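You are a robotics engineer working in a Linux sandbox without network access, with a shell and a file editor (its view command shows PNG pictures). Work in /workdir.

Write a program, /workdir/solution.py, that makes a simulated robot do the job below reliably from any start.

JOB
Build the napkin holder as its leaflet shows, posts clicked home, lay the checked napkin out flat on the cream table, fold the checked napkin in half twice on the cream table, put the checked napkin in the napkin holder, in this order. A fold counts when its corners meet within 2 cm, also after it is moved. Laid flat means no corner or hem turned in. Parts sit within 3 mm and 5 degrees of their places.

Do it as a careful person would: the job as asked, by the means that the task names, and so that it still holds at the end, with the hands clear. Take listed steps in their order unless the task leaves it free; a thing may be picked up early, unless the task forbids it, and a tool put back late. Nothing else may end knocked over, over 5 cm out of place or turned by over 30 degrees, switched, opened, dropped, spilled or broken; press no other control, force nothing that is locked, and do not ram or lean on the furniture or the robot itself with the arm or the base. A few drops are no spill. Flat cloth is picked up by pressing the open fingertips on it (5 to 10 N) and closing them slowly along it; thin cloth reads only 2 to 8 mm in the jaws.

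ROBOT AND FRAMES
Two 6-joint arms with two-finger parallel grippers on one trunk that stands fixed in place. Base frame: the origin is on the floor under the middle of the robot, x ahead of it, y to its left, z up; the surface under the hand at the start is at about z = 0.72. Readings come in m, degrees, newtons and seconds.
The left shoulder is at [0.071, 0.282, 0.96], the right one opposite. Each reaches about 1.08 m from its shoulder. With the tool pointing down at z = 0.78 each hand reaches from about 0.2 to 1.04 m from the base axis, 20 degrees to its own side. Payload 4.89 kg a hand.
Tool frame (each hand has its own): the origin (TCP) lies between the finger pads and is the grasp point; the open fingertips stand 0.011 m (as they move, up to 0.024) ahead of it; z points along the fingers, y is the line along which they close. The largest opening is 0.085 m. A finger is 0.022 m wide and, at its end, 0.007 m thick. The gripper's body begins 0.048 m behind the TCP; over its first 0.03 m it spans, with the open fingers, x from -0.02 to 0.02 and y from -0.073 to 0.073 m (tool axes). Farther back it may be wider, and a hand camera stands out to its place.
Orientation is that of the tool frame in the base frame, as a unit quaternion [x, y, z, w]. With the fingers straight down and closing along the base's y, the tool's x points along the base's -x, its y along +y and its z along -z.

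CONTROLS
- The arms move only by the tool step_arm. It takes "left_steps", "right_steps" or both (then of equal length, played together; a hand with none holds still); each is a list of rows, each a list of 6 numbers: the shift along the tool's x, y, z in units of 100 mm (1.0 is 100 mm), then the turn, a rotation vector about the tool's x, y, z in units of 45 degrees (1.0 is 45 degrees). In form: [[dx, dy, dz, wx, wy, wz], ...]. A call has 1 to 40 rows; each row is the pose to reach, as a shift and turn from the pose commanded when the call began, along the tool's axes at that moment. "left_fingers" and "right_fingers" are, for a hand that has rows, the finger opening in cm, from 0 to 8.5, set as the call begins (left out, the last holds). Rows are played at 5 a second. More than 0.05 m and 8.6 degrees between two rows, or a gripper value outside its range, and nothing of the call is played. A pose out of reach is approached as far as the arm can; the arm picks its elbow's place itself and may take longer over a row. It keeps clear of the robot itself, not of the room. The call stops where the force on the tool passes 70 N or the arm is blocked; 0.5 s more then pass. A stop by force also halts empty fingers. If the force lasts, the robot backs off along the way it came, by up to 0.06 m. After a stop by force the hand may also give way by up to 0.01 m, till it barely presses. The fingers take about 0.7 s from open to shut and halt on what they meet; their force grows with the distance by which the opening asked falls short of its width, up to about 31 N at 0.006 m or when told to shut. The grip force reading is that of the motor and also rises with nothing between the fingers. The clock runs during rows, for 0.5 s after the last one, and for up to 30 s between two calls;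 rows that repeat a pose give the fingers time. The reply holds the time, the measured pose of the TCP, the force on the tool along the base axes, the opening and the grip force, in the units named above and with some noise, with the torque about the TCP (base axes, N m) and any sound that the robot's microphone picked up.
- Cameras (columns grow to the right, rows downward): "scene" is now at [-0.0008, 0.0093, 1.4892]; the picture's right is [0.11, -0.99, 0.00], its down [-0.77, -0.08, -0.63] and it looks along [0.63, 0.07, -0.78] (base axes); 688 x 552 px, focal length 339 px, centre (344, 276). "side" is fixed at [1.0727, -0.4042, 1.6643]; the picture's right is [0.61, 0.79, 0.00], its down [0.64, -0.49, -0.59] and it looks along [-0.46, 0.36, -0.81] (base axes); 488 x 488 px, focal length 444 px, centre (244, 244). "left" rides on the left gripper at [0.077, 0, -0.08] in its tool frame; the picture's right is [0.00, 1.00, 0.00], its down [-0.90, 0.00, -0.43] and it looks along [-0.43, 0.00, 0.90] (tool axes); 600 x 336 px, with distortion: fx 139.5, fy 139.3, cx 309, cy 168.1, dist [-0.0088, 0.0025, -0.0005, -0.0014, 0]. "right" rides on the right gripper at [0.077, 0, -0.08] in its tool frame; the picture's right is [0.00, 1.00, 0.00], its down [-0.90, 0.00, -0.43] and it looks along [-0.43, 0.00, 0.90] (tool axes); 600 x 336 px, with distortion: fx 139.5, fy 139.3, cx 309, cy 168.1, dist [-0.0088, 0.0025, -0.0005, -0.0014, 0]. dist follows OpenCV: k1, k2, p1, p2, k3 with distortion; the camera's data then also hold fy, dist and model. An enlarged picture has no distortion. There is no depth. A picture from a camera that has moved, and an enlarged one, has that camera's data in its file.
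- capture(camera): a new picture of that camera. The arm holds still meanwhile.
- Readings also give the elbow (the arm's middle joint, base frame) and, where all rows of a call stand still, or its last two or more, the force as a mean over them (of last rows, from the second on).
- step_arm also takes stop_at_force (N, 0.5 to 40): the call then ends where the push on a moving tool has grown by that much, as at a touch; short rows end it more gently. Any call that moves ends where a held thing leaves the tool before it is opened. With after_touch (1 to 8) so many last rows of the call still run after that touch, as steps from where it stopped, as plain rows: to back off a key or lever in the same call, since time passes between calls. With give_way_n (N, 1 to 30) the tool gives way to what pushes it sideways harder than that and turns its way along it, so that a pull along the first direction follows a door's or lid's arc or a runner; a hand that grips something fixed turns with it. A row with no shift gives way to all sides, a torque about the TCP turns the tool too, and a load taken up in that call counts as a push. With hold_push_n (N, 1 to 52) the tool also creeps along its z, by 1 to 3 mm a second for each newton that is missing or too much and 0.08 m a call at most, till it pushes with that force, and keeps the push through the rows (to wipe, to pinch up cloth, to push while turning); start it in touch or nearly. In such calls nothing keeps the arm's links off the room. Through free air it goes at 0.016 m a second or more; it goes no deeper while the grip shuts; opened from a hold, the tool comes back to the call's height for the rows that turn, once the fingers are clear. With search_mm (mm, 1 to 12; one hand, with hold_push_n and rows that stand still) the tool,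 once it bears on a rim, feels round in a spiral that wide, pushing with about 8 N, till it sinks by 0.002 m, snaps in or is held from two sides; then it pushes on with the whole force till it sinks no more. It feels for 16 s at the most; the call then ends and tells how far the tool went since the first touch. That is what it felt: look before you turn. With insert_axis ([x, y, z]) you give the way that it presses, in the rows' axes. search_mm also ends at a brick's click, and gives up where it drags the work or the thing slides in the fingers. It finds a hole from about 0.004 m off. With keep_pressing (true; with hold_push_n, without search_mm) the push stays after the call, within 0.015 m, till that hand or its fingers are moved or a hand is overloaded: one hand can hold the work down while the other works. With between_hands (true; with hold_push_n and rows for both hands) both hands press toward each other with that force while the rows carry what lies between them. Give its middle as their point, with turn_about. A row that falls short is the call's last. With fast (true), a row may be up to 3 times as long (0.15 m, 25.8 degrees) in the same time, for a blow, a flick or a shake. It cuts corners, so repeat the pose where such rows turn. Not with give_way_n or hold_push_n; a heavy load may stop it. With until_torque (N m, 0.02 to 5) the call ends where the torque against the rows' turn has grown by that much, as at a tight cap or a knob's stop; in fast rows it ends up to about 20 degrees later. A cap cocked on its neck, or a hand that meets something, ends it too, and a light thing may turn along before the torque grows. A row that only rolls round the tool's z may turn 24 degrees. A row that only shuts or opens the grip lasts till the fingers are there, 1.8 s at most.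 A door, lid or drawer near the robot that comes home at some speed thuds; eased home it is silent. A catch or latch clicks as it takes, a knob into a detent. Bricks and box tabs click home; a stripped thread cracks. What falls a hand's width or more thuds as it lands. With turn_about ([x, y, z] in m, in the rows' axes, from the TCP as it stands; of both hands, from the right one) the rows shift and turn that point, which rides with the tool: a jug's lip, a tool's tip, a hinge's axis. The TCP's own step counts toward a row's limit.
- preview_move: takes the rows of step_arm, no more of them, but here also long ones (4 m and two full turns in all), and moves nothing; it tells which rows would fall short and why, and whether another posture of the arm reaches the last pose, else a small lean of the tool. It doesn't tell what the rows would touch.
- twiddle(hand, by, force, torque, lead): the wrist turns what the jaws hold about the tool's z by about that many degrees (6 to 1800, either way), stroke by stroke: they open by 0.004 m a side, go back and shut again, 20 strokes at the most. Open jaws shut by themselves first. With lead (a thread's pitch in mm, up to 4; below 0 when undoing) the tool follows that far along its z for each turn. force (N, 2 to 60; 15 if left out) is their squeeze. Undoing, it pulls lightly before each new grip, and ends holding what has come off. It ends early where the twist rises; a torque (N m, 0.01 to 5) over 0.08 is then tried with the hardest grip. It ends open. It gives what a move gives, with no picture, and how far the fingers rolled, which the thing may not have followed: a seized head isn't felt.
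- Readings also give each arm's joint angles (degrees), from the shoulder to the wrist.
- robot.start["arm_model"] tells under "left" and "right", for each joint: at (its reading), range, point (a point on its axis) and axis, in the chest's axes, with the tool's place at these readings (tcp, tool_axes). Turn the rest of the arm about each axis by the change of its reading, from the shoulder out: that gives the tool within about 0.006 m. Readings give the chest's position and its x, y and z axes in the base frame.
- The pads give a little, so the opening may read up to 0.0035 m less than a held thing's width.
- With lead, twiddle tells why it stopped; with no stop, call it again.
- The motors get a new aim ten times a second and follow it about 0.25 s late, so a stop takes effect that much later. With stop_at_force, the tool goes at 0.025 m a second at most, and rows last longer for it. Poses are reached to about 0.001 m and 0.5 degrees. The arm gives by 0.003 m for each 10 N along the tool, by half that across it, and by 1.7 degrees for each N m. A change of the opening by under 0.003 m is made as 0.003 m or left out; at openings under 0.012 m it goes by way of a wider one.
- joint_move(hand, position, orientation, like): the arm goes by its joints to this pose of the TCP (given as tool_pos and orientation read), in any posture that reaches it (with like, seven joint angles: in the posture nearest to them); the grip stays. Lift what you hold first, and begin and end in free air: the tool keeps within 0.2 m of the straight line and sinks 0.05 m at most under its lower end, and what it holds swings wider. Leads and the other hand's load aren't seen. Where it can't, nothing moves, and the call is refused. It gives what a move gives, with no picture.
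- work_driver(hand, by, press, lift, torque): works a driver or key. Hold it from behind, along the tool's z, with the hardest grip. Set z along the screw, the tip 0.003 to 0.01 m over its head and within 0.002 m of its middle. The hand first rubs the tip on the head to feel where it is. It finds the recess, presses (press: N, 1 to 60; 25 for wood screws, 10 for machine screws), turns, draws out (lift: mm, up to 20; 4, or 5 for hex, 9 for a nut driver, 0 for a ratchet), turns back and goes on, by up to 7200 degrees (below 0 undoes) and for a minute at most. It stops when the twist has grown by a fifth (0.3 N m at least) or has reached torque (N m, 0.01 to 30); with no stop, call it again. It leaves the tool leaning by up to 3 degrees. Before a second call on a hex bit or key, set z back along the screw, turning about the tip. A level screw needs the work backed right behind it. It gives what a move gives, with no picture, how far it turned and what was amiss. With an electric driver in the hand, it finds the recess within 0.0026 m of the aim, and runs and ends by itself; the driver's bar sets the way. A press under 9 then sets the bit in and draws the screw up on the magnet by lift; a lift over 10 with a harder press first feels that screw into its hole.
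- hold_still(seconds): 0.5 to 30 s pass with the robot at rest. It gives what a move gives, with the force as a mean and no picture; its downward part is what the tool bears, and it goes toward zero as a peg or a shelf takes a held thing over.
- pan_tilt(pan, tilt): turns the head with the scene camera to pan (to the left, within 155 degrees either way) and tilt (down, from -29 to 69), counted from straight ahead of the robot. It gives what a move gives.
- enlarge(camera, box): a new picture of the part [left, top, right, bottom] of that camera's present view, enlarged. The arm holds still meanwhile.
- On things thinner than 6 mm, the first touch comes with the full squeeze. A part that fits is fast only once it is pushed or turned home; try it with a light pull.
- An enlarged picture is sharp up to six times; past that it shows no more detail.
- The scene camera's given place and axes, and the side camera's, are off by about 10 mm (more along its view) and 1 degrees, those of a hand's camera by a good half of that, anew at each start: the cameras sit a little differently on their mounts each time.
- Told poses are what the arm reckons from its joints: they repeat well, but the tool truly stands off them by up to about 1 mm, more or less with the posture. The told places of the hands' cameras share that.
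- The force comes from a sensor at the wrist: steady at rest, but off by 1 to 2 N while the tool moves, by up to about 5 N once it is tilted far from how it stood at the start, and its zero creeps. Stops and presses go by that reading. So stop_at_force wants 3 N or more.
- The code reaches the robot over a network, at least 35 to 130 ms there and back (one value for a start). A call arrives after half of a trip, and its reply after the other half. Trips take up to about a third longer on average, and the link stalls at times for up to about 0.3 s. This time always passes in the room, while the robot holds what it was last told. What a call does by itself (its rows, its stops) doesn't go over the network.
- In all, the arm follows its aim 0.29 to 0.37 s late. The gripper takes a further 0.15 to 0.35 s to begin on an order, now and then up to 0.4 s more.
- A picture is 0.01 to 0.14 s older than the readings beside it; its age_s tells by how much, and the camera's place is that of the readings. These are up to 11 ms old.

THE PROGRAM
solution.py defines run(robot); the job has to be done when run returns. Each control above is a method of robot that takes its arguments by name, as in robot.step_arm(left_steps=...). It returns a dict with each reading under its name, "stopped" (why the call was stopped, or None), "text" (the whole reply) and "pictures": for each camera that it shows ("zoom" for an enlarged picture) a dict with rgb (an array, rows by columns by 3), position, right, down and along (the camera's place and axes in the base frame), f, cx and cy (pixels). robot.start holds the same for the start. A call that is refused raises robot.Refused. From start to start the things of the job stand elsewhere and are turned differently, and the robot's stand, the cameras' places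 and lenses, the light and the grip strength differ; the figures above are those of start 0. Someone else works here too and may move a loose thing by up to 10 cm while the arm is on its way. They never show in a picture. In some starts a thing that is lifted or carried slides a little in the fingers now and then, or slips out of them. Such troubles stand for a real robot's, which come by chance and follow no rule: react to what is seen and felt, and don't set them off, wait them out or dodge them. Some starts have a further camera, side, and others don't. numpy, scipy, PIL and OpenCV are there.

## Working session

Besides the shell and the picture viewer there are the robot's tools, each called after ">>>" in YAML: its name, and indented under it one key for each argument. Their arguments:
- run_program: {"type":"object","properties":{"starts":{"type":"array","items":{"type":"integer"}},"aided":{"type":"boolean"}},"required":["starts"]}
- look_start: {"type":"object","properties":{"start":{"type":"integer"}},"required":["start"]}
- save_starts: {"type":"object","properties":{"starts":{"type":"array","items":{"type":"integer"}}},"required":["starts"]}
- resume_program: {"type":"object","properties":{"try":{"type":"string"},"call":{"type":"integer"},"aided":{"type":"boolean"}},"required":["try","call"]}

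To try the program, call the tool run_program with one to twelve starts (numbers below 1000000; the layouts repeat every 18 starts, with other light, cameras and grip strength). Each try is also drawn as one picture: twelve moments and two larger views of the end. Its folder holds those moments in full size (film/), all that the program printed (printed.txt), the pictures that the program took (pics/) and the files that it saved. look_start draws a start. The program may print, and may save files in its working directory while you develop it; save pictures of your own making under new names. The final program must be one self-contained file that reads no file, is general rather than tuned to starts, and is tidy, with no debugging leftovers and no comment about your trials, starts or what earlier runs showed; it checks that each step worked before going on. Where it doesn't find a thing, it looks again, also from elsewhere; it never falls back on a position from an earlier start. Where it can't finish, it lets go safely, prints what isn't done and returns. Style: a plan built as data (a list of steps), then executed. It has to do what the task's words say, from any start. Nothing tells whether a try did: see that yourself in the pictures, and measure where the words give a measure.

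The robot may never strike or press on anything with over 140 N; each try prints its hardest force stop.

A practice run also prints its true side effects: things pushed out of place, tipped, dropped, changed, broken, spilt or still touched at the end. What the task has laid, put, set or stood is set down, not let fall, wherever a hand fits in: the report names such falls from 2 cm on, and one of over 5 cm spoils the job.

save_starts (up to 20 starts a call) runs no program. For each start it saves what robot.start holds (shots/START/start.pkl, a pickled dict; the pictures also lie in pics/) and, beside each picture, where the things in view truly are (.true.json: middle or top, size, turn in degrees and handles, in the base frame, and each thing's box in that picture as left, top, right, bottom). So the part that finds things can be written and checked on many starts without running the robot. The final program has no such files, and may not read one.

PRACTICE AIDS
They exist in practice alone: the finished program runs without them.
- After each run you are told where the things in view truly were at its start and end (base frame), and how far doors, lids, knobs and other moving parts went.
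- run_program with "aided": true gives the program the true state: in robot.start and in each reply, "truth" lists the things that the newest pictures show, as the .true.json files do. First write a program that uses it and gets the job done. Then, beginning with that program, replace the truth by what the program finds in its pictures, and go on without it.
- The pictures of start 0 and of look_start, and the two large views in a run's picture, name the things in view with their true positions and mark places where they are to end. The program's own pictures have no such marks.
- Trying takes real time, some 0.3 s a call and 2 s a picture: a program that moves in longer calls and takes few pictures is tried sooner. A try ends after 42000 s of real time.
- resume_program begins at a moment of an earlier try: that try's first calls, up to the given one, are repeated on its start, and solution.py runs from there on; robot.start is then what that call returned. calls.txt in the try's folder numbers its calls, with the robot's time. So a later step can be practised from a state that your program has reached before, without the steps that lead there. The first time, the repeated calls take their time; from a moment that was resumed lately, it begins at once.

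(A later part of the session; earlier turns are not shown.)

```bash
cd /workdir && cat src/fold.py src/main.py src/dev.py
```

```text
# ---------------------------------------------------------------- folding the napkin

FOLD_BITE, FIRM, HALF = 0.06, 14, 0.156
LANDING = ((-0.158, 0.19, 0), (-0.148, 0.15, 0), (-0.053, 0.112, 0), (0.032, 0.028, 0.57), (0.062, 0.008, 1))
LEAVING = ((0.092, 0.028, 0.85), (0.095, 0.12, 0.3))
Fold = collections.namedtuple("Fold", "cost tools spin way centre lean")


def line_pinches(bench, ends, acrosses):
    """The ways for both hands to pinch at the two ends of a line, as (cost, tools)."""
    found = []
    for order in ((0, 1), (1, 0)):
        if unit(ends[order[0]] - ends[order[1]])[1] > -0.3:
            options = [contacts(bench, hand, ends[k], acrosses[k], FOLD_BITE) for hand, k in zip(HANDS, order)]
            found += both_contacts(bench, options, [np.zeros(3)] * 2)
    return found


def swinging(bench, tools, place, spin, height, spread=0.0):
    """The stops that carry the hanging napkin to that place and turn it on the way."""
    start = held_line(tools)[0]
    for share in np.linspace(0, 1, 2 + int(abs(spin) / 25))[:-1]:
        yield swung(bench, tools, start + share * (at_height(place, TABLE) - start) + UP * height, share * spin, AHEAD, 0, spread)


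def fold_course(bench, plan, tools, spread=0.0):
    """The stops that hang the halves up, those that draw them onto the table, the front one underneath, and those
    that take the open fingers off them."""
    def along(path):
        return (swung(bench, tools, plan.centre + plan.way * s + UP * z, plan.spin, plan.way, plan.lean * leaned, spread)
                for s, z, leaned in path)

    return swinging(bench, tools, plan.centre + plan.way * LANDING[0][0], plan.spin, 0.18, spread), along(LANDING), along(LEAVING)


def best_fold(bench, starts, width, sequel):
    """The cheapest fold that the arms can do, or None. `starts` holds (cost, tools, front); `sequel` tells the cost of
    the next step for a napkin that was drawn that way onto that place."""
    blocks, plans, known, best = bench.blocks(), [], {}, None
    for angle, x, y in itertools.product(range(0, 360, 30), (0, -0.04, -0.08, 0.05), (0, -0.05, 0.06, 0.12)):
        way, centre = direction(angle), bench.spot + vec(x, y, 0)
        if clearance(bench, rim_of(centre - way * 0.035, way, HALF + 0.08, width), blocks[1:]) > 0.01:
            for (cost, tools, front), lean in itertools.product(starts, (35, 20)):
                spin = wrap(angle - heading(front))
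                if abs(spin) < 115:
                    cost += 2 * norm(centre - bench.spot) + abs(spin) / 200 + abs(wrap(angle, 90)) / 200 + (35 - lean) / 20
                    plans.append(Fold(cost, tools, spin, way, centre, lean))
    for plan in sorted(plans, key=lambda plan: plan.cost):
        if best is not None and plan.cost > best.cost - 0.1:
            break
        key = id(plan.centre)
        if plan.cost + known.get(key, 0) < (best.cost if best else np.inf) and passes(
                bench, plan.tools, itertools.chain(*fold_course(bench, plan, plan.tools)), blocks):
            if key not in known:
                known[key] = sequel(plan.centre, plan.way)
            if plan.cost + known[key] < (best.cost if best else np.inf):
                best = plan._replace(cost=plan.cost + known[key])
    return best


def first_fold(bench, napkin):
    """The plan for the first fold. A corner that curls up could get tucked in if its half landed underneath."""
    starts, curls = [], [max(0, gap - 0.002) for gap, _, _ in napkin.gaps()[:4]]
    for k in range(2):
        a, b, c, d = np.roll(napkin.corners, -k, 0)
        ends = np.array([a + b, d + c]) / 2
        inward = unit(ends[1] - ends[0]) * 0.03
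        front = np.cross(UP, inward) * np.sign(np.cross(UP, inward) @ (b - a))
        risks = max(curls[k + 1], curls[k + 2]), max(curls[k], curls[k - 1])
        for cost, tools in line_pinches(bench, at_table(ends + (inward, -inward)), (unit(b - a), unit(c - d))):
            starts += [(0.5 * cost + 60 * risk, tools, front * sense) for risk, sense in zip(risks, (1, -1))]

    def sequel(centre, way):
        pinches = line_pinches(bench, centre + np.outer((1, -1), way) * (HALF / 2 - 0.015), [np.cross(UP, way)] * 2)
        return min((cost for cost, _ in pinches), default=np.inf) * 0.7

    return best_fold(bench, starts, SIDE, sequel)


def at_table(points):
    return np.array([at_height(point, TABLE) for point in points])


def strip_ends(napkin):
    """The middles of the halved napkin's two ends and those of its two long edges."""
    middle, long, short = napkin.box()
    ends = np.array([np.mean([napkin.edge(middle + short * k, long * sense) for k in (-0.3, 0.3)], axis=0) for sense in (1, -1)])
    return at_table(ends), at_table([napkin.edge(ends.mean(0), short * sense) for sense in (1, -1)])


def second_fold(bench, napkin):
    ends, edges = strip_ends(napkin)
    inward, across = unit(edges[1] - edges[0]) * 0.012, unit(ends[0] - ends[1])
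    starts = [(0.7 * cost, tools, np.cross(UP, inward) * sense)
              for cost, tools in line_pinches(bench, edges + (inward, -inward), (across, across)) for sense in (1, -1)]

    def sequel(centre, way):
        plan = best_stowing(bench, centre + way * HALF / 2, way)
        return np.inf if plan is None else plan.cost

    return best_fold(bench, starts, SIDE / 2, sequel)


def fold(bench, napkin, plan, push, stretch):
    """Pinch up the middle line, so that the halves hang together, and draw them onto the table."""
    if plan is None:
        bench.folds = -1
        raise Trouble("the napkin does not lie within reach for the fold")
    dbg_plan('fold', plan.tools)
    note('plan', round(plan.cost, 2), 'spin', round(plan.spin), 'way', round(heading(plan.way)), 'lean', plan.lean, plan.centre[:2])
    hover(bench, plan.tools, FOLD_BITE)
    check_unmoved(bench, "left", napkin)
    bench.folds = -1
    pinch(bench, plan.tools, {hand: np.zeros(3) for hand in HANDS}, push)
    dbg_hands(bench, 'shut', HANDS)
    tools = present(bench, HANDS)
    carry(bench, [next(fold_course(bench, plan, tools)[0])], 0.12)
    lifting, landing, leaving = map(list, fold_course(bench, plan, tools, draw_taut(bench, stretch) if stretch else 0.0))
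    dbg_hands(bench, 'hang', HANDS[:1])
    bench.napkin, bench.trail = plan.centre, -plan.way
    carry(bench, lifting[1:] + landing, 0.1)
    dbg_hands(bench, 'down', HANDS[:1])
    release(bench, 0.022, leaving)
    return see_napkin(bench)


def fold_once(bench):
    napkin, bench.seen = bench.seen or see_napkin(bench), None
    napkin = fold(bench, napkin, first_fold(bench, napkin) if napkin.flat else None, PUSH, 0.01)
    if not napkin.measures(SIDE, HALF):
        raise Trouble("the halves do not meet")
    bench.folds, bench.seen = 1, napkin


def fold_again(bench):
    napkin, bench.seen = bench.seen or see_napkin(bench), None
    napkin = fold(bench, napkin, second_fold(bench, napkin) if napkin.measures(SIDE, HALF) else None, FIRM, 0)
    if not napkin.measures(HALF, HALF):
        raise Trouble("the quarters do not meet")
    bench.folds, bench.seen = 2, napkin


# ---------------------------------------------------------------- putting it away

EDGE_BITE = 0.05
OVER_WALL = ((-0.165, 0.215, 0), (-0.165, 0.165, 0), (-0.1, 0.15, 10), (-0.04, 0.11, 20), (0.01, 0.06, 20), (0.04, 0.032, 15),
             (0.055, 0.022, 10))
Stowing = collections.namedtuple("Stowing", "cost tools drag spin way")


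def stow_course(bench, plan, tools):
    """The stops that hang the folded napkin up and draw it over the holder's side, which bends its end back."""
    middle, start = at_height(bench.holder[:3, 3], TABLE), held_line(tools)[0]
    yield swung(bench, tools, start + plan.drag + UP * 0.07, 0, AHEAD, 0)
    yield from swinging(bench, tools, middle + plan.way * OVER_WALL[0][0], plan.spin, OVER_WALL[0][1])
    for along, z, lean in OVER_WALL:
        yield swung(bench, tools, middle + plan.way * along + UP * z, plan.spin, plan.way, lean)


def best_stowing(bench, edge, front):
    """The cheapest way to take the napkin at that place of its last fold, which faces `front`, into the holder."""
    plans, drag, blocks = [], -front * EDGE_BITE / 2, bench.blocks()
    for hand, k in itertools.product(HANDS, range(4)):
        way = direction(heading(bench.holder[:3, 0]) + 90 * k)
        # Other things may lie close behind the holder and to its right.
        spin, crowded = wrap(heading(way) - heading(front)), max(0, way[1], -way[0])
        for cost, tool in contacts(bench, hand, edge - front * (0.035 - EDGE_BITE / 2), front, EDGE_BITE)[:4]:
            # The outer finger has to reach down to the table while the inner one stands on the cloth.
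            tool = touching(apply(tool, UP * tip_reach(EDGE_BITE)), leaning(front, 3) @ tool[:3, :3], EDGE_BITE)
            plans.append(Stowing(cost + abs(spin) / 400 + crowded, {hand: tool}, drag, spin, way))
    return next((plan for plan in sorted(plans, key=lambda plan: plan.cost)
                 if passes(bench, plan.tools, stow_course(bench, plan, plan.tools), blocks)), None)


def see_into_holder(bench):
    """The outline of the napkin in the holder, or None."""
    view = look_down(bench, bench.holder[:3, 3], 0.36, 0.17)
    napkin, _ = trace(view, bench.holder[:3, 3], lambda points: on_holder(bench, points, 0.08), PLATE_TOP + 0.004)
    dbg_cloth(bench, view, napkin, True)
    return napkin


def put_away(bench):
    """Take the napkin by its last fold, where all its layers buckle up together, and lay it in the holder."""
    napkin, bench.seen = bench.seen or see_napkin(bench), None
    check_holder(bench)
    middle, *sides = napkin.box()
    front = max(sides, key=lambda side: abs(side @ bench.trail))
    front = -unit(front) * np.sign(front @ bench.trail)
    plan = best_stowing(bench, at_height(napkin.edge(middle, front), TABLE), front) if napkin.measures(HALF, HALF) else None
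    if plan is None:
        bench.folds = -1
        raise Trouble("the napkin no longer lies folded within reach")
    hands = list(plan.tools)
    dbg_plan('stow', plan.tools)
    note('plan', round(plan.cost, 2), 'spin', round(plan.spin), 'way', round(heading(plan.way)))
    hover(bench, plan.tools, EDGE_BITE)
    check_unmoved(bench, hands[0], napkin)
    bench.folds = -1
    pinch(bench, plan.tools, {hands[0]: plan.drag}, FIRM)
    dbg_hands(bench, 'shut', hands)
    stops = list(stow_course(bench, plan, present(bench, hands)))
    carry(bench, stops[:-len(OVER_WALL) + 1], 0.12)
    dbg_hands(bench, 'hang', hands)
    carry(bench, stops[-len(OVER_WALL) + 1:], 0.08)
    dbg_hands(bench, 'in', hands)
    release(bench, 0.035, [{hands[0]: shifted(bench.rig.tool(hands[0]), plan.way * 0.005 + UP * z)} for z in (0.04, 0.12)])
    bench.napkin = at_height(bench.holder[:3, 3], TABLE)
    napkin = see_into_holder(bench)
    if napkin is None or not on_holder(bench, napkin.rim, -0.015).all():
        raise Trouble("the napkin does not lie in the holder")
    bench.folds = 2


# ---------------------------------------------------------------- the plan

Step = collections.namedtuple("Step", "name action arguments recovery attempts")


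def recover_part(bench):
    sort_out_parts(bench)


def recover_napkin(bench):
    """Put the cloth down; tells the step to go back to if its folds are lost."""
    bench.seen = None
    free_hands(bench)
    return LAY_FLAT if bench.folds < 0 else None


def clear_hands(bench):
    for hand in HANDS:
        bench.park(hand)


LAY_FLAT = Step("lay the napkin out flat", lay_flat, (), recover_napkin, 2)
PLAN = [
    Step("find the base and its parts", get_bearings, (), None, 3),
    Step("click the far left post home", fit_part, (("post", 0),), recover_part, 5),
    Step("click the far right post home", fit_part, (("post", 3),), recover_part, 5),
    Step("click the near left post home", fit_part, (("post", 1),), recover_part, 5),
    Step("click the near right post home", fit_part, (("post", 2),), recover_part, 5),
    Step("slide the left slat in", fit_part, (LEFT_SLAT,), recover_part, 5),
    Step("slide the right slat in", fit_part, (RIGHT_SLAT,), recover_part, 5),
    Step("slide the near slat in", fit_part, (NEAR_SLAT,), recover_part, 5),
    Step("slide the far slat in", fit_part, (FAR_SLAT,), recover_part, 5),
    Step("make room for the napkin", make_room, (), None, 3),
    LAY_FLAT,
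    Step("fold the napkin in half", fold_once, (), recover_napkin, 5),
    Step("fold the napkin in half again", fold_again, (), recover_napkin, 5),
    Step("put the napkin in the holder", put_away, (), recover_napkin, 4),
    Step("take the hands away", clear_hands, (), None, 2),
]


def run(robot):
    bench, failures, index, recovery = Bench(robot), collections.Counter(), 0, None
    while index < len(PLAN):
        step = PLAN[index]
        try:
            earlier, recovery = recovery and recovery(bench), None
            if earlier:
                index = PLAN.index(earlier)
                continue
            note('STEP', step.name, round(time.time() - T0))
            step.action(bench, *step.arguments)
            index += 1
        except TimeUp:
            return print('TIME UP in', step.name)
        except (Trouble, robot.Refused) as trouble:
            print(f"{step.name}: {trouble}")
            note('TROUBLE', trouble)
            failures[index] += 1
            recovery = step.recovery
            if failures[index] >= step.attempts:
                print("Not done:", "; ".join(step.name for step in PLAN[index:]))
                return
    print("Done.", round(time.time() - T0))
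import os, time, pickle
np.set_printoptions(precision=4, suppress=True, linewidth=150)
START = int(os.getcwd().split('start')[-1].split('_')[0]) if 'start' in os.getcwd() else -1
T0 = time.time()
_call = Rig.call
def _logged(self, name, **k):
    r = _call(self, name, **k)
    self.n = getattr(self, 'n', 0) + 1
    extra = [l for l in r['text'].split('\n') if not l.startswith(('t:', 'left_', 'right_', 'chest', 'head', 'left j', 'right j')) and 'times; it has' not in l]
    with open('log.txt', 'a') as f:
        f.write(f"#{self.n} t={self.state['t']} real={time.time()-T0:.0f} {name} " + str({a: (len(b) if a.endswith('_steps') else b) for a, b in k.items()}) + ''.join(
            f" | {h[0]} {self.state[h+'_tool_pos']} F{self.state[h+'_ft_force']} o={self.state[h+'_opening']} g={self.state[h+'_gripper_force']}" for h in HANDS if h + '_steps' in k) + ' ' + ' / '.join(extra) + '\n')
    return r
Rig.call = _logged
def note(*a):
    with open('log.txt', 'a') as f:
        print('   >>', *a, file=f)
def truth(rig, name):
    return [t for t in rig.state.get('truth', []) if t['name'] == name]
def snap(rig, cam, p, rad, tag):
    "dev picture about world point p"
    if cam in HANDS:
        c = dict(f=139.5, cx=309, cy=168); d = apply(np.linalg.inv(rig.tool(cam)), p) - vec(.077, 0, -.08)
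        v = vec(d[1], d @ vec(-.903, 0, -.43), d @ vec(-.43, 0, .903)); W, H = 600, 336
    else:
        if not hasattr(rig, 'sc') or rig.sc[0] != rig.state['head pan, tilt']:
            rig.sc = rig.state['head pan, tilt'], rig.call('capture', camera='scene')['pictures']['scene']
        c = rig.sc[1]; d = p - c['position']; v = vec(d @ c['right'], d @ c['down'], d @ c['along']); H, W = c['rgb'].shape[:2]
    u = c['cx'] + c['f'] * v[0] / v[2]; w = c['cy'] + c['f'] * v[1] / v[2]; r = c['f'] * rad / v[2]
    rx = min(r * W / H, W / 2); r = min(r, H / 2); u = np.clip(u, rx, W - rx); w = np.clip(w, r, H - r)
    pic = rig.call('enlarge', camera=cam, box=[int(u - rx), int(w - r), int(u + rx), int(w + r)])['pictures']['zoom']
    cv2.imwrite(f's{rig.n:03d}_{tag}.png', pic['rgb'][:, :, ::-1])
    return pic
def dbg(view, tag, *things):
    global DBG
    DBG = globals().get('DBG', 0) + 1
    k = 2 if tag == 'stock' else 1
    im = cv2.resize(view.rgb, None, fx=k, fy=k, interpolation=cv2.INTER_CUBIC)
    for shape, frame in things:
        for p in visible_edges(view, shape, frame, [t for t in things if t[0] is not shape])[1]:
            cv2.circle(im, (int((p[0] * k + (k - 1) / 2) * 8), int((p[1] * k + (k - 1) / 2) * 8)), 5, (0, 255, 0), -1, cv2.LINE_AA, 3)
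    cv2.imwrite(f'd{DBG:03d}_{tag}.jpg', im[:, :, ::-1])
    pickle.dump((dict(rgb=view.rgb, told=view.told, frame=view.frame, f=view.f, centre=view.centre, white=view.white, fingers=[(s.boxes, f) for s, f in view.fingers]), [(s.boxes, f) for s, f in things]), open(f'd{DBG:03d}_{tag}.pkl', 'wb'))
    note('pic', DBG, tag)
LAST = {}
def _px(napkin, p):
    c = napkin.plan.cells(p); return int((napkin.plan.count - c[1]) * 2), int((napkin.plan.count - c[0]) * 2)
def dbg_cloth(bench, view, napkin, whole):
    global DBG
    DBG = globals().get('DBG', 0) + 1
    t = truth(bench.rig, 'checked napkin'); t = t[0] if t else None
    pickle.dump((dict(rgb=view.rgb, told=view.told, frame=view.frame, f=view.f, centre=view.centre, white=view.white, fingers=[(s.boxes, f) for s, f in view.fingers]), []), open(f'd{DBG:03d}_cloth.pkl', 'wb'))
    pickle.dump(dict(truth=t, table=bench.table, holder=bench.holder, spot=bench.spot, trail=bench.trail, back=(bench.back, bench.back_end), middle=None if napkin is None else napkin.middle, call=bench.rig.n, fitted=list(bench.fitted), eyes={h: (e.mount, e.trim, e.white, e.lens.f, e.lens.centre) for h, e in bench.eyes.items()}, more={k: v for k, v in vars(bench).items() if k not in ('rig', 'eyes', 'fitted', 'loose', 'load')}), open(f'd{DBG:03d}_state.pk', 'wb'))
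    if napkin is None:
        cv2.imwrite(f'c{DBG:03d}.jpg', view.rgb[:, :, ::-1]); return note('pic', DBG, 'no napkin')
    im = np.nan_to_num(napkin.plan.draw(view, view.rgb.astype(np.float32)))[::-1, ::-1, ::-1].astype(np.uint8)
    im = cv2.resize(im, None, fx=2, fy=2, interpolation=cv2.INTER_CUBIC)
    for p in napkin.rim[::3]: cv2.circle(im, _px(napkin, p), 1, (0, 255, 255), -1)
    sq = napkin.share > 0.6
    if sq: cv2.polylines(im, [np.array([_px(napkin, p) for p in napkin.corners])], True, (0, 160, 0), 1)
    for k, p in enumerate(t['own_corners'] if t else []): cv2.circle(im, _px(napkin, np.array(p)), 5, (0, 0, 255), 2); cv2.putText(im, str(k), _px(napkin, np.array(p) + (0.01, 0, 0)), 0, 0.6, (0, 0, 255), 2)
    _, a, b = napkin.box()
    text = f"#{bench.rig.n} a={napkin.share:.3f} box={norm(a):.3f}x{norm(b):.3f}" + (f" gap={max(g[0] for g in napkin.gaps()):.3f}" if sq else '') + (f" open={t['lies_open']} top={t['top_z']}" if t else '')
    u, v = _px(napkin, napkin.middle); u, v = np.clip(u, 270, 630), np.clip(v, 270, 630)
    LAST.update(im=im, napkin=napkin, name=f'c{DBG:03d}.jpg', crop=(slice(v - 270, v + 270), slice(u - 270, u + 270)))
    cv2.putText(im, text, (u - 268, v + 262), 0, 0.48, (0, 0, 0), 3); cv2.putText(im, text, (u - 268, v + 262), 0, 0.48, (255, 255, 255), 1)
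    cv2.imwrite(LAST['name'], im[LAST['crop']])
    c = np.array(t['own_corners']) if t else None
    note('cloth', DBG, text, '' if whole else 'CUT', '' if t is None else f"d={[round(1000 * norm(c[i] - c[j])) for i, j in ((0, 1), (1, 2), (2, 3), (3, 0), (0, 2), (1, 3))]} z={(1000 * (c[:, 2] - TABLE)).round().astype(int).tolist()}")
def dbg_plan(tag, tools):
    for hand, T in tools.items():
        p = apply(T, UP * 0.02); y = T[:3, 1] * (0.008 if tag == 'sweep' else 0.028)
        if LAST:
            cv2.line(LAST['im'], _px(LAST['napkin'], p - y), _px(LAST['napkin'], p + y), (255, 0, 255) if hand == 'left' else (0, 255, 0), 3)
            cv2.imwrite(LAST['name'], LAST['im'][LAST['crop']])
    note(tag, [(h[0], T[:2, 3].round(3).tolist(), round(swing_and_yaw(T[:3, :3])[1]), round(np.degrees(np.arccos(min(1, -T[2, 2]))))) for h, T in tools.items()])
def dbg_map(free):
    cv2.imwrite('map.png', cv2.resize(free[::-1, ::-1].astype(np.uint8) * 255, None, fx=2, fy=2, interpolation=cv2.INTER_NEAREST))
def dbg_hands(bench, tag, hands, box=(195, 90, 425, 280)):
    if not DETAIL: return
    for h in hands:
        pic = bench.rig.call('enlarge', camera=h, box=list(box))['pictures']['zoom']
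        cv2.imwrite(f's{bench.rig.n:03d}{h[0]}_{tag}.jpg', pic['rgb'][:, 60:-60, ::-1])
        t = truth(bench.rig, 'checked napkin')
        if t:
            c = np.array(t[0]['own_corners']); k = apply(np.linalg.inv(bench.rig.tool(h)), c) * 1000
            note(tag, 'o', bench.rig.opening(h), ((c - (0, 0, TABLE)) * 1000).round().astype(int).tolist(), 'd', [round(1000 * norm(c[i] - c[j])) for i, j in ((0, 1), (1, 2), (2, 3), (3, 0), (0, 2), (1, 3))], 'tool', k[np.linalg.norm(k, axis=1) < 50].round().astype(int).tolist())
DETAIL = True
CAP = 5400
def dbg_cap():
    if time.time() - T0 > CAP: raise TimeUp()
class TimeUp(Exception): pass

def _lenient(self, length, width):
    _, long, short = self.box()
    return -0.04 < norm(long) - length < 0.05 and -0.04 < norm(short) - width < 0.05
Outline.measures = _lenient
CAP = 3200

def dbg_flat(napkin, tries):
    return napkin.flat
def dbg_hang(bench):
    if not DETAIL: return
    rig = bench.rig; p = (rig.place('left') + rig.place('right')) / 2 - UP * 0.17
    if 'side' in rig.robot.start['pictures']:
        c = rig.robot.start['pictures']['side']; d = p - c['position']; v = vec(d @ c['right'], d @ c['down'], d @ c['along'])
        r = c['f'] * 0.3 / v[2]; u, w = (np.clip(c[k] + c['f'] * v[i] / v[2], r, 488 - r) for i, k in enumerate(('cx', 'cy')))
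        pic = rig.call('enlarge', camera='side', box=[int(u - r), int(w - r), int(u + r), int(w + r)])['pictures']['zoom']
        cv2.imwrite(f's{rig.n:03d}s_hang.jpg', pic['rgb'][:, :, ::-1])
    try: snap(rig, 'scene', p, 0.25, 'hang')
    except Exception as e: note('snap', e)
FINE = [(0.028, 0.05), (0.02, 0.04), (None, 0.04)][START % 3]
FLIP, LIGHT = START // 3 % 2 == 0, (3, 4.5)[START // 6 % 2]
note('VARIANT', FINE, FLIP, LIGHT)
```

```bash
cd /workdir && cat src/fit.py src/find.py
```

```text
# ---------------------------------------------------------------- shapes and their edges

SIGNS = np.array(list(itertools.product((-1, 1), repeat=3)), float)


def blocked(points, eye, boxes):
    """Which points have one of the boxes, rows of (middle, half size), between them and the eye?"""
    ray = (eye - points)[:, None] + 1e-12
    near = (boxes[:, :3] - points[:, None]) / ray
    reach = (boxes[:, 3:] - 2e-4) / np.abs(ray)
    return (np.maximum((near - reach).max(2), 0) < np.minimum((near + reach).min(2), 1)).any(1)


class Shape:
    """A rigid thing made of boxes, with points along its creases."""

    def __init__(self, boxes):
        self.boxes = np.array(boxes, float)
        corners = (self.boxes[:, None, :3] + self.boxes[:, None, 3:] * SIGNS).reshape(-1, 3)
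        self.middle, self.half = (corners.max(0) + corners.min(0)) / 2, np.ptp(corners, axis=0) / 2
        self.corners = self.middle + self.half * SIGNS
        points, runs = [], []
        for box, axis in itertools.product(self.boxes, range(3)):
            run, u, v = np.roll(np.eye(3), -axis, 0)
            length = 2 * box[3 + axis] - 0.003
            steps = np.linspace(-length / 2, length / 2, int(np.clip(length / 0.003, 3, 60)))
            for a, b in itertools.product((-1, 1), repeat=2):
                line = box[:3] + (a * u + b * v) * box[3:] + steps[:, None] * run
                filled = sum(self.holds(line + (c * u + d * v) * 1e-4).astype(int)
                             for c, d in itertools.product((-1, 1), repeat=2))
                points += list(line[filled % 2 == 1])
                runs += [run] * int((filled % 2).sum())
        self.points, self.runs = np.array(points), np.array(runs)

    def holds(self, points):
        return (np.abs(points[:, None] - self.boxes[:, :3]) < self.boxes[:, 3:]).all(2).any(1)


def edge_offsets(view, pixels, normals, span):
    """How far along its normal each pixel lies from the best edge within `span`, and that edge's strength."""
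    steps = np.arange(-span - 2, span + 2.1, 0.5)
    runs = normals[:, ::-1] * (1, -1)
    profile = sum(view.sample(pixels[:, None] + steps[:, None] * normals[:, None] + k * runs[:, None], view.logs)
                  for k in (-1.5, 0, 1.5)) / 3
    slope = np.nan_to_num(np.linalg.norm(profile[:, 4:] - profile[:, :-4], axis=2))
    steps = steps[2:-2]
    peak = (slope[:, 1:-1] >= slope[:, :-2]) & (slope[:, 1:-1] > slope[:, 2:])
    merit = np.minimum(slope[:, 1:-1], 0.6) * peak * np.exp(-(steps[1:-1] / span) ** 2)
    best, rows = merit.argmax(1) + 1, np.arange(len(pixels))
    before, at, after = (slope[rows, best + k] for k in (-1, 0, 1))
    fine = (before - after) / np.minimum(2 * (before - 2 * at + after), -1e-6)
    return steps[best] + 0.5 * fine.clip(-1, 1), np.where(merit.max(1) > 0, at, 0)


def visible_edges(view, shape, frame, others):
    """The shape's edge points that the view shows, with their pixels and normals."""
    points = apply(frame, shape.points)
    pixels = view.project(points)
    runs = view.project(points + shape.runs @ frame[:3, :3].T * 1e-3) - pixels
    length = np.linalg.norm(runs, axis=1)
    shown = ((pixels > 3) & (pixels < vec(*view.rgb.shape[1::-1]) - 4)).all(1) & (length > 3e-4 * view.scale(points))
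    for other, place in [(shape, frame), *others, *view.fingers]:
        back = np.linalg.inv(place)
        shown[shown] = ~blocked(apply(back, points[shown]), apply(back, view.place), other.boxes)
    return shape.points[shown], pixels[shown], runs[shown, ::-1] * (1, -1) / length[shown, None]


def fit_edges(views, shape, arrange, leeway, spans, others=()):
    """Find the values for which `arrange` (values -> the shape's frame, the cameras' trim) lays the shape's edges
    on those in the views. `leeway` is the expected size of each value and `spans` the search widths in m.
    Returns the values and the share of the edges that match."""
    def arranged(values):
        frame, trim = arrange(values)
        for view in views:
            view.frame = view.frame if trim is None else view.told @ trim
        return frame

    def misses(values):
        frame = arranged(values)
        return np.concatenate([((view.project(apply(frame, points)) - goals) * normals).sum(1)
                               for view, (points, goals, normals) in zip(views, matches)])

    leeway, values = np.array(leeway, float), np.zeros(len(leeway))
    for span in spans:
        frame, matches, strengths, widths = arranged(values), [], [], []
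        for view in views:
            points, pixels, normals = visible_edges(view, shape, frame, others)
            if len(points) < 12:
                return values, 0.0
            width = max(2.0, np.ceil(span * np.median(view.scale(apply(frame, points)))))
            offsets, strength = edge_offsets(view, pixels, normals, width)
            matches.append((points, pixels + offsets[:, None] * normals, normals))
            strengths.append(strength)
            widths.append(np.full(len(points), max(0.7, width / 4)))
        trust, widths = np.clip((np.concatenate(strengths) - 0.04) / 0.12, 0, 1), np.concatenate(widths)
        miss = misses(values)
        slopes = np.column_stack([(misses(values + step) - miss) * 100 for step in np.diag(leeway) / 100])
        change = np.zeros(len(values))
        for spread in (3, 1.5, 1, 1):
            weights = trust / (1 + ((miss + slopes @ change) / (spread * widths)) ** 2) ** 2 / widths ** 2 / 8
            change = -np.linalg.solve(slopes.T * weights @ slopes + np.eye(len(values)),
                                      slopes.T * weights @ miss + values / leeway)
        values = values + change * leeway
    return values, float(np.mean(trust * (np.abs(misses(values)) < 1.8 * widths)))


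def slid(frame, values):
    """The frame, shifted on the table and turned about its own upright."""
    return pose(frame[:3, 3] + vec(values[0], values[1], 0), turn(UP, values[2]) @ frame[:3, :3])


def jolted(frame, values):
    return frame @ pose(values[:3], rotation(np.radians(values[3:6])))


def fit_flat(views, shape, frame, spans=(0.005, 0.003, 0.002, 0.001), others=()):
    values, share = fit_edges(views, shape, lambda v: (slid(frame, v), None), (0.01, 0.01, 10), spans, others)
    return slid(frame, values), share


def best_around(fit, frame, step):
    """The best result of `fit`, which gives a share last; starts around the frame are tried till one matches well."""
    results = []
    for x, y in sorted(itertools.product((0, 1, -1), repeat=2), key=norm):
        results.append(fit(shifted(frame, vec(x, y, 0) * step)))
        if results[-1][-1] > 0.8:
            break
    return max(results, key=lambda result: result[-1])


PITCH, PLATE_TOP = 0.11, TABLE + 0.012
PEGS = [vec(a, b, 0) * PITCH for a, b in ((1, 1), (-1, 1), (-1, -1), (1, -1))]
SLAB = Shape([(0, 0, -0.006, 0.127, 0.127, 0.006)])
PLATE = Shape([*SLAB.boxes] + [(x, y, 0.004, 0.004, 0.004, 0.004) for x, y, _ in PEGS])
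POST = Shape([(0, 0, -0.018, 0.015, 0.015, 0.006), (0, 0, 0.006, 0.008, 0.008, 0.018)]
             + [(a * 0.01075, b * 0.01075, 0.006, 0.00425, 0.00425, 0.018) for a in (-1, 1) for b in (-1, 1)])
SLAT = Shape([(0, 0, 0, 0.1015, 0.006, 0.016)])


def tip_reach(opening):
    """How far the fingertips stand ahead of the TCP."""
    return float(np.interp(opening, (0.02, 0.035, 0.045, 0.06, 0.07, 0.085), (TIP, 0.0235, 0.022, 0.019, 0.016, 0.011)))


@functools.cache
def fingers_shape(opening):
    tip, boxes = tip_reach(opening), [(0, 0, -0.08, 0.022, 0.075, 0.035)]
    for side in (-1, 1):
        boxes += [(0, side * (opening / 2 + 0.0035), tip - 0.019, 0.012, 0.0045, 0.02),
                  (0, side * (opening / 2 + 0.01), tip - 0.035, 0.012, 0.006, 0.024),
                  (0, side * (opening / 2 + 0.02), tip - 0.058, 0.02, 0.022, 0.016)]
    return Shape(boxes)


# ---------------------------------------------------------------- finding things

def ramp(values, zero, one):
    return np.clip((values - zero) / (one - zero), 0, 1)


def tint_kept(logs):
    """The share of their tint that colours keep; the camera washes it out of the brightest."""
    return ramp(logs[..., 1:2], np.log(268), np.log(225))


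def table_white(view):
    """The table's tint, taken from the brightest of what lies below the camera."""
    colours = Plan(view.place, 0.6, 0.01).draw(view, view.logs).reshape(-1, 3)
    colours = colours[(colours[:, 1] > np.nanpercentile(colours[:, 1], 95) - 0.22) & (tint_kept(colours)[:, 0] > 0.5)]
    return np.median((colours - colours.mean(1, keepdims=True)) / tint_kept(colours), axis=0)


def untinted(view):
    """The logarithms of the picture's red, green and blue, with the table made grey."""
    return cv2.split((view.logs - view.white * tint_kept(view.logs)).astype(np.float32))


def colour_maps(view):
    """How much each pixel looks like the table, the plate, a post, a slat or the napkin."""
    red, green, blue = (cv2.GaussianBlur(colour, (0, 0), 0.8) for colour in untinted(view))
    warm, pink = red - blue, red + blue - 2 * green
    light = green - np.percentile(green, 90)
    return {"table": ramp(abs(warm), 0.11, 0.06) * ramp(abs(pink), 0.08, 0.04) * ramp(light, -0.9, -0.6),
            PLATE: ramp(warm, -0.07, -0.13) * ramp(warm, -0.4, -0.3) * ramp(pink, -0.04, 0),
            POST: ramp(pink, 0.02, 0.07) * ramp(pink, 0.42, 0.32) * ramp(warm, -0.13, -0.03),
            SLAT: ramp(warm, 0.15, 0.28) * ramp(pink, 0.06, 0.01),
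            "napkin": ramp(warm, -0.28, -0.38)}


class Plan:
    """A square map of a level plane; rows run along x and columns along y."""

    def __init__(self, middle, half, cell, z=TABLE):
        self.cell, self.count = cell, int(2 * half / cell)
        self.origin = vec(middle[0] - half, middle[1] - half, z)

    def places(self, cells):
        return self.origin + np.insert(np.asarray(cells, float), 2, 0, axis=-1) * self.cell

    def cells(self, places):
        return (np.asarray(places) - self.origin)[..., :2] / self.cell

    def grid(self):
        return self.places(np.indices((self.count,) * 2).transpose(1, 2, 0))

    def draw(self, view, image):
        return view.sample(view.project(self.grid()), image)


def lookup(view, mask, points, unseen):
    pixels = np.rint(view.project(points)).astype(int)
    shown = ((pixels >= 0) & (pixels < mask.shape[::-1])).all(-1)
    return np.where(shown, mask[pixels[..., 1] * shown, pixels[..., 0] * shown], unseen)


def resting(shape, axes, place):
    """The frame of the shape with these axes as it rests on the given point."""
    return pose(place - UP * (shape.corners @ axes.T)[:, 2].min(), axes)


def match_outline(view, mask, shape, axes, places, yaws, backdrop=None):
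    """The resting frame, over the places and yaws, whose outline best fits the mask, and its score."""
    half = np.abs(axes) @ shape.half
    spots = [np.linspace(-h + 0.002, h - 0.002, 2 if h < 0.01 else 3 if h < 0.05 else 7) for h in half[:2]]
    inner = np.array(list(itertools.product(*spots, (0.003, 2 * half[2] - 0.003))))
    gap = 0.004 + min(half[:2]) / 6
    rim = np.array([(x, side * (half[1] + gap), 0) for x in spots[0][::2] for side in (-1, 1)]
                   + [(side * (half[0] + gap), y, 0) for y in spots[1] for side in (-1, 1)])
    best = (-1.0, None)
    for yaw in yaws if len(places) else ():
        spin = turn(UP, yaw)
        around = places[:, None] + rim @ spin.T
        outer = np.minimum(lookup(view, mask, around, 0.3), lookup(view, mask, around + UP * 2 * half[2], 0.3))
        if backdrop is not None:
            outer = np.maximum(outer, 1 - lookup(view, backdrop, around, 0.3))
        scores = lookup(view, mask, places[:, None] + inner @ spin.T, 0.4).mean(1) - 0.6 * outer.mean(1)
        if scores.max() > best[0]:
            best = (float(scores.max()), resting(shape, spin @ axes, places[scores.argmax()]))
    return best


def find_plate(view):
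    """The frame of the middle of the plate's top, or None."""
    maps, plan = colour_maps(view), Plan(view.place, 0.9, 0.01)
    solid = cv2.blur(np.nan_to_num(plan.draw(view, maps[PLATE])), (13, 13)) > 0.75
    places = plan.places(np.argwhere(solid))
    for _ in range(3):
        score, frame = match_outline(view, maps[PLATE], SLAB, np.eye(3), places, range(0, 90, 5), maps["table"])
        if score < 0.3:
            break
        frame, share = best_around(lambda guess: fit_flat([view], PLATE, guess, (0.012, 0.008, 0.005, 0.003)), frame, 0.02)
        if share > 0.4:
            return frame
        places = places[np.linalg.norm(places - frame[:3, 3], axis=1) > 0.12]
    return None


def find_table(view, holder):
    """The corners, anticlockwise, of the part of the table top that reaches to just behind the plate."""
    plan = Plan(holder[:3, 3], 0.9, 0.005)
    bare = ndimage.binary_opening(plan.draw(view, colour_maps(view)["table"]) > 0.5, iterations=3)
    bare[int(plan.cells(holder[:3, 3] + 0.32)[0]):] = False
    labels, _ = ndimage.label(bare)
    near = np.linalg.norm(plan.grid() - holder[:3, 3], axis=2) < 0.22
    cells = np.argwhere(np.isin(labels, labels[near & bare])).astype(np.float32)
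    if len(cells) < 1000:
        raise Trouble("the table does not show")
    box = cv2.boxPoints(cv2.minAreaRect(cells))
    return plan.places(cv2.convexHull(box)[:, 0])


def inside(outline, points):
    """How far the points lie inside a convex outline that runs anticlockwise."""
    sides = np.roll(outline, -1, 0) - outline
    inward = np.cross(UP, sides / np.linalg.norm(sides, axis=1, keepdims=True))
    return ((np.asarray(points)[..., None, :] - outline) * inward).sum(-1).min(-1)


LYING, FLAT = turn((0, 1, 0), 90), turn((1, 0, 0), 90)
RESTS = {POST: [(LYING, range(yaw, yaw + 45, 9)) for yaw in (0, 45, 90, 135)] + [(np.eye(3), range(0, 90, 9))],
         SLAT: [(np.eye(3), range(0, 180, 3)), (FLAT, range(0, 180, 3))]}
END_FOR_END = pose(vec(0, 0, 0), turn((1, 0, 0), 180))


def find_parts(view, shape, places, count, others=()):
    """Up to `count` parts of that shape resting on the places, as (frame, share of edges that match)."""
    mask, found = colour_maps(view)[shape], []

    def erase(thing, frame):
        outline = cv2.convexHull(view.project(apply(frame, thing.corners)).clip(-1e4, 1e4).astype(np.int32))
        cv2.fillConvexPoly(mask, outline, 0.15)

    for thing, frame in others:
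        if thing is shape:
            erase(thing, frame)
    for _ in range(count + 2):
        places = places[lookup(view, mask, places + UP * 0.01, 0) > 0.4]
        fits = []
        for axes, yaws in RESTS[shape]:
            score, frame = match_outline(view, mask, shape, axes, places, yaws)
            for guess in ([frame, frame @ END_FOR_END] if shape is POST else [frame]) if score > 0.4 else ():
                fitted, share = fit_flat([view], shape, guess, others=others)
                fits.append((share + 0.5 * score, share, fitted))
        if not fits or len(found) == count:
            break
        _, share, frame = max(fits, key=lambda fit: fit[0])
        erase(shape, frame)
        if share > 0.3:
            found.append((frame, share))
    return found
```

```bash
cd /workdir && cat src/bench.py
```

```text
# ---------------------------------------------------------------- the work place and the ways through it

def block(middle, half, axes=None):
    return pose(middle, axes), np.asarray(half, float)


def block_of(shape, frame):
    return frame @ pose(shape.middle), shape.half


def room_around(balls, blocks):
    """The least distance between balls, rows of (middle, radius), and blocks."""
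    frames, halves = np.array([b[0] for b in blocks]), np.array([b[1] for b in blocks])
    beyond = np.abs((balls[:, :3] - frames[:, None, :3, 3]) @ frames[:, :3, :3]) - halves[:, None]
    return float((np.linalg.norm(np.maximum(beyond, 0), axis=2) + np.minimum(beyond.max(2), 0) - balls[:, 3]).min())


@functools.cache
def hand_balls(opening):
    """Balls that fill the hand and its camera; the larger ones are oversized to keep them farther off."""
    tip, y = tip_reach(opening), opening / 2
    half = [(x, y + 0.0035, tip - z, 0.0035) for x in (-0.008, 0, 0.008) for z in (0.003, 0.011)]
    half += [(x, y + 0.007, tip - z, 0.007) for x in (-0.004, 0.004) for z in (0.021, 0.033)]
    half += [(0, y + 0.016, tip - 0.052, 0.016), (0, 0.045 + opening / 8, -0.064, 0.024), (0, 0.015, -0.068, 0.024)]
    middle = [(0, 0, -0.105, 0.048), (0, 0, -0.15, 0.052), (0, 0, -0.2, 0.055), (0.083, 0, -0.09, 0.027)]
    return np.array(half + [(x, -y, z, r) for x, y, z, r in half] + middle)


class Part:
    def __init__(self, shape, frame):
        self.shape, self.frame = shape, frame

    @property
    def place(self):
        return self.frame[:3, 3]


class Load:
    """A part in a hand: `frame` is its frame in the tool's, `origin` where it was taken from."""

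    def __init__(self, part, hand, grip, frame):
        self.shape, self.origin, self.hand, self.grip, self.frame = part.shape, part.frame, hand, grip, frame

    def tool(self, frame):
        """The tool pose that puts the part in that frame."""
        return frame @ np.linalg.inv(self.frame)


class Bench:
    """What is known of the table and the things on it; moves the hands past them."""

    def __init__(self, robot):
        self.rig = Rig(robot)
        self.eyes = {hand: Eye(self.rig, hand) for hand in HANDS}
        self.holder = self.table = self.heap = self.load = None
        self.back, self.back_end = 2.0, 2.0
        self.spot = self.napkin = self.seen = self.trail = None
        self.folds, self.spoilt = 0, []
        self.fitted, self.loose, self.clicked = {}, [], set()

    def things(self, skip=None):
        """The plate and the parts, as (shape, frame)."""
        if self.holder is None:
            return []
        return ([(PLATE, self.holder)] + [(shape, self.holder @ SEATS[seat]) for seat, shape in self.fitted.items()]
                + [(part.shape, part.frame) for part in self.loose if part is not skip])

    def fixtures(self):
        """The table, the robot's stand and trunk, and whatever stands behind the work and beside the table."""
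        lean = turn((0, 1, 0), 30)
        blocks = [block((1, 0, TABLE - 1), (2, 2, 1)), block((-0.1, 0, 0.4), (0.28, 0.7, 0.4)), block((-0.2, 0, 0.5), (0.25, 0.06, 1)),
                  block(vec(self.back, self.back_end - 2, TABLE) + lean[:, 0], (1, 2, 0.33), lean)]
        if self.table is not None:
            (near, _, _), (far, left, _) = self.table.min(0), self.table.max(0)
            blocks += [block((near + 1, left + 1.12, TABLE), (1, 1, 0.2)), block((far + 1.01, 0, TABLE + 1.11), (1, 3, 1))]
        return blocks

    def blocks(self, skip=None):
        """All that the hands have to miss: the fixtures and the things."""
        blocks = self.fixtures()
        blocks += [block_of(SLAB if shape is PLATE else shape, frame) for shape, frame in self.things(skip)]
        if self.holder is not None:
            blocks += [(self.holder @ pose(peg), vec(0.004, 0.004, 0.009)) for peg in PEGS]
        return blocks + ([] if self.heap is None else [self.heap])

    def room(self, hand, tool, opening, blocks, loaded=False):
        """The least distance of hand and wrist from the blocks; below 0 also where the arm can't take the pose."""
        arm = self.rig.arms[hand]
        if arm.margin(tool) < 4:
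            return -1.0
        balls = hand_balls(round(opening, 3)).copy()
        if loaded and self.load is not None and self.load.hand == hand:
            balls = np.r_[balls, np.c_[apply(self.load.frame, self.load.shape.corners), np.full(8, 0.005)]]
        balls[:, :3] = apply(tool, balls[:, :3])
        other_arm = block(arm.root * (1, -1, 1) + (0.09, 0, 0.24), (0.13, 0.14, 0.35))
        return room_around(np.r_[balls, np.c_[arm.solve(tool)[1][2:], np.full(3, 0.075)]], blocks + [other_arm])

    def passable(self, hand, stops, blocks):
        for begin, end in zip(stops, stops[1:]):
            between, angle = self.rig.arms[hand].line(begin, end)
            count = 2 + int(max(norm(end[:3, 3] - begin[:3, 3]) / 0.04, angle / 8))
            if min(self.room(hand, between(k / count), 0.06, blocks, True) for k in range(1, count)) < 0:
                return False
        return True

    def travel(self, hand, goal, fingers=None, speed=0.24):
        """Up, across and down to the goal, by the lowest way that is free."""
        here, blocks, root = self.rig.tool(hand), self.blocks(), self.rig.arms[hand].root
        for height, drawn_in in itertools.product((0.83, 0.92, 1.05), (False, True)):
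            stops = [shifted(frame, UP * max(0, height - frame[2, 3])) for frame in (here, goal)]
            if drawn_in:
                out = heading(stops[0][:3, 3] + stops[1][:3, 3] - 2 * root)
                yaw = sum(self.rig.arms[hand].yaw(frame) for frame in stops) / 2
                stops.insert(1, pose(at_height(root + direction(out) * 0.5, height + 0.05), facing(yaw)))
            if self.passable(hand, stops, blocks):
                break
        else:
            raise Trouble(f"no free way for the {hand} hand")
        stops = [b for a, b in zip([here] + stops, stops + [goal]) if not np.allclose(a, b)]
        reply = self.rig.move(hand, *stops or [goal], fingers=fingers, speed=speed)
        if reply["stopped"] or norm(self.rig.place(hand) - goal[:3, 3]) > 0.01:
            raise Trouble(f"the {hand} hand did not get there: {reply['stopped']}")

    def park(self, hand):
        side = 1 if hand == "left" else -1
        spot = vec(0.33, side * 0.75, 1.08)
        if norm(self.rig.place(hand) - spot) > 0.05:
            self.travel(hand, pose(spot, facing(side * 20)))

    def take_over(self, hand):
        """Get the other arm out of this one's way."""
        self.park(HANDS[hand == "left"])

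    def viewpoint(self, hand, target, distance, yaw=0.0):
        """A pose from which the hand's camera sees the target from as straight above as the arm allows."""
        out, blocks = heading(target - self.rig.arms[hand].root), self.blocks()
        for lean in (-10, 0, 10, 20, 30, 40, 50):
            tool = self.eyes[hand].aim(target, distance, turn(direction(out - 90), lean) @ facing(yaw))
            if self.room(hand, tool, 0.085, blocks) > 0.02:
                return tool
        return None

    def view(self, hand, points, distance, yaw=0.0):
        """Go and look at the points from above."""
        tool = self.viewpoint(hand, np.mean(points, axis=0), distance, yaw)
        if tool is None:
            raise Trouble(f"the {hand} hand's camera can't get there")
        self.take_over(hand)
        self.travel(hand, tool, fingers=0.085)
        return self.eyes[hand].look(points)

    def nearer_hand(self, place):
        return min(HANDS, key=lambda hand: abs(norm(at_height(place - self.rig.arms[hand].root, 0)) - 0.5))

    def supports(self, middle, half, cell):
        """Points of a grid about `middle` on the table or on the plate."""
        places = Plan(middle, half, cell).grid().reshape(-1, 3)
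        places = places[inside(self.table, places) > -0.01]
        on_plate = np.abs(apply(np.linalg.inv(self.holder), places)[:, :2]).max(1) < SLAB.half[0]
        places[on_plate, 2] = self.holder[2, 3]
        return places


def area(middle, half, height=0.05):
    """The corners of a box that stands on the table."""
    return at_height(middle, TABLE + height / 2) + SIGNS * (half, half, height / 2)


# ---------------------------------------------------------------- grips and regrips

SEATS = {("post", k): pose(PEGS[k] + UP * POST.half[2]) for k in range(4)}
SEATS |= {("slat", k): pose((PEGS[k] + PEGS[(k + 1) % 4]) / 2 + UP * 0.028, turn(UP, 90 * k)) for k in range(4)}
LEFT_SLAT, NEAR_SLAT, RIGHT_SLAT, FAR_SLAT = (("slat", k) for k in range(4))
SYMMETRIES = {POST: [pose((0, 0, 0), turn(UP, 90 * k)) for k in range(4)],
              SLAT: [np.diag([a, b, a * b, 1.0]) for a in (1, -1) for b in (1, -1)]}


class Grip:
    """A tool pose in a part's frame, as deep as the fingertips can go and stay within the part's outline."""

    def __init__(self, shape, closing, angle, shift=0.0, spare=0.003):
        y = np.eye(3)[closing]
        z = turn(y, angle) @ np.eye(3)[3 - closing]
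        x, point = np.cross(y, z), vec(shift, 0, 0)
        ahead = np.abs(z) > 0.1
        depth = ((shape.half - spare - point * np.sign(z) - 0.011 * np.abs(x))[ahead] / np.abs(z[ahead])).min()
        self.frame = pose(point + z * (min(depth, 0.018) - TIP), np.column_stack([x, y, z]))
        self.width, self.centred = 2 * shape.half[closing], shift == 0
        self.cost = 12 * abs(shift) + 40 * (spare - 0.003)
        ends = apply(np.linalg.inv(self.frame), shape.corners) - (0.077, 0, -0.08)
        self.cost += 0.6 * (np.degrees(np.arctan2(ends[:, 0], ends[:, 2])).max() > 21)


GRIPS = {POST: [Grip(POST, 1, quarter + angle) for quarter in (0, 90, 180, 270) for angle in (0, 20, 33, 45, 57, 70)],
         SLAT: [Grip(SLAT, 1, angle, shift, spare) for angle in (-40, -20, 0, 20, 40)
                for shift in (0, -0.03, 0.03, -0.06, 0.06) for spare in (0.006, 0.016)]}
PLAY = 0.011


def backed(tool, shape):
    """Where a hand waits and looks before it goes to that pose."""
    return shifted(tool, UP * (0.04 if shape is POST else 0.06) - tool[:3, 2] * 0.05)


def holds(bench, shape, frame, blocks, hands=HANDS):
    """The ways to hold a part that rests in that frame: (hand, grip) -> (cost, tool pose)."""
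    found = {}
    for symmetry, grip in itertools.product(SYMMETRIES[shape], GRIPS[shape]):
        tool = frame @ symmetry @ grip.frame
        if abs(tool[2, 1]) > 0.3 or tool[2, 2] > -0.5:
            continue
        for hand in hands:
            arm, opening = bench.rig.arms[hand], grip.width + PLAY
            margin = arm.margin(shifted(tool, UP * 0.1))
            if margin < 6 or bench.room(hand, tool, opening, blocks) < 0.001 or arm.margin(backed(tool, shape)) < 6:
                continue
            cost = (grip.cost + 1 + tool[2, 2] + max(0, 25 - margin) / 25 + 0.3 * (hand == "left")
                    + max(0, 0.012 - bench.room(hand, tool, opening, blocks[1:])) * 80)
            if cost < found.get((hand, grip), (np.inf,))[0]:
                found[hand, grip] = cost, tool
    return found


def best_leg(first, second):
    """The cheapest way to hold a part at both ends of a carry, as (cost, hand, grip, pick pose, put pose)."""
    legs = [(1 + first[key][0] + second[key][0], *key, first[key][1], second[key][1]) for key in first if key in second]
    return min(legs, key=lambda leg: leg[0], default=(np.inf,) + (None,) * 4)


def rests(bench, part, blocks):
    """Free frames in which the part could be put down for a new grip."""
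    reach, plate = norm(part.shape.half) + 0.03, len(bench.fixtures())
    free = [place for place in bench.supports(bench.holder[:3, 3], 0.5, 0.05)
            if inside(bench.table, place) > reach and room_around(np.r_[place + UP * (reach + 0.002), reach][None], blocks) > 0
            and room_around(np.r_[place + UP * 0.013, reach][None], blocks[1:plate] + blocks[plate + 1:]) > 0
            and abs(np.abs(apply(np.linalg.inv(bench.holder), place)[:2]).max() - SLAB.half[0]) > reach]
    spots = []
    for place in sorted(free, key=lambda place: norm(place - part.place) + norm(place - bench.holder[:3, 3])):
        if len(spots) < 5 and all(norm(place - spot) > 0.12 for spot in spots):
            spots.append(place)
    kinds = [(np.eye(3), yaw) for yaw in range(0, 90 if part.shape is POST else 180, 30)]
    kinds += [(LYING, yaw) for yaw in range(0, 360, 30) if part.shape is POST]
    return [resting(part.shape, turn(UP, yaw) @ axes, spot) for spot in spots for axes, yaw in kinds]


def route(bench, part, goal):
    """The cheapest way to get the part to the goal, with up to two regrips: its cost, its first leg and
    whether that leg ends at the goal."""
    blocks = bench.blocks(skip=part)
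    start, end = holds(bench, part.shape, part.frame, blocks), holds(bench, part.shape, goal, blocks)
    direct = best_leg(start, end)
    options = [(direct[0], direct, True)]
    if start and end and direct[0] > 4:
        stops = [holds(bench, part.shape, frame, blocks) for frame in rests(bench, part, blocks)]
        lasts = [best_leg(stop, end)[0] for stop in stops]
        for stop, last in zip(stops, lasts):
            first = best_leg(start, stop)
            if first[0] < np.inf:
                last = min([last] + [best_leg(stop, other)[0] + more for other, more in zip(stops, lasts) if more < last])
                options.append((first[0] + last, first, False))
    return min(options, key=lambda option: option[0])
```

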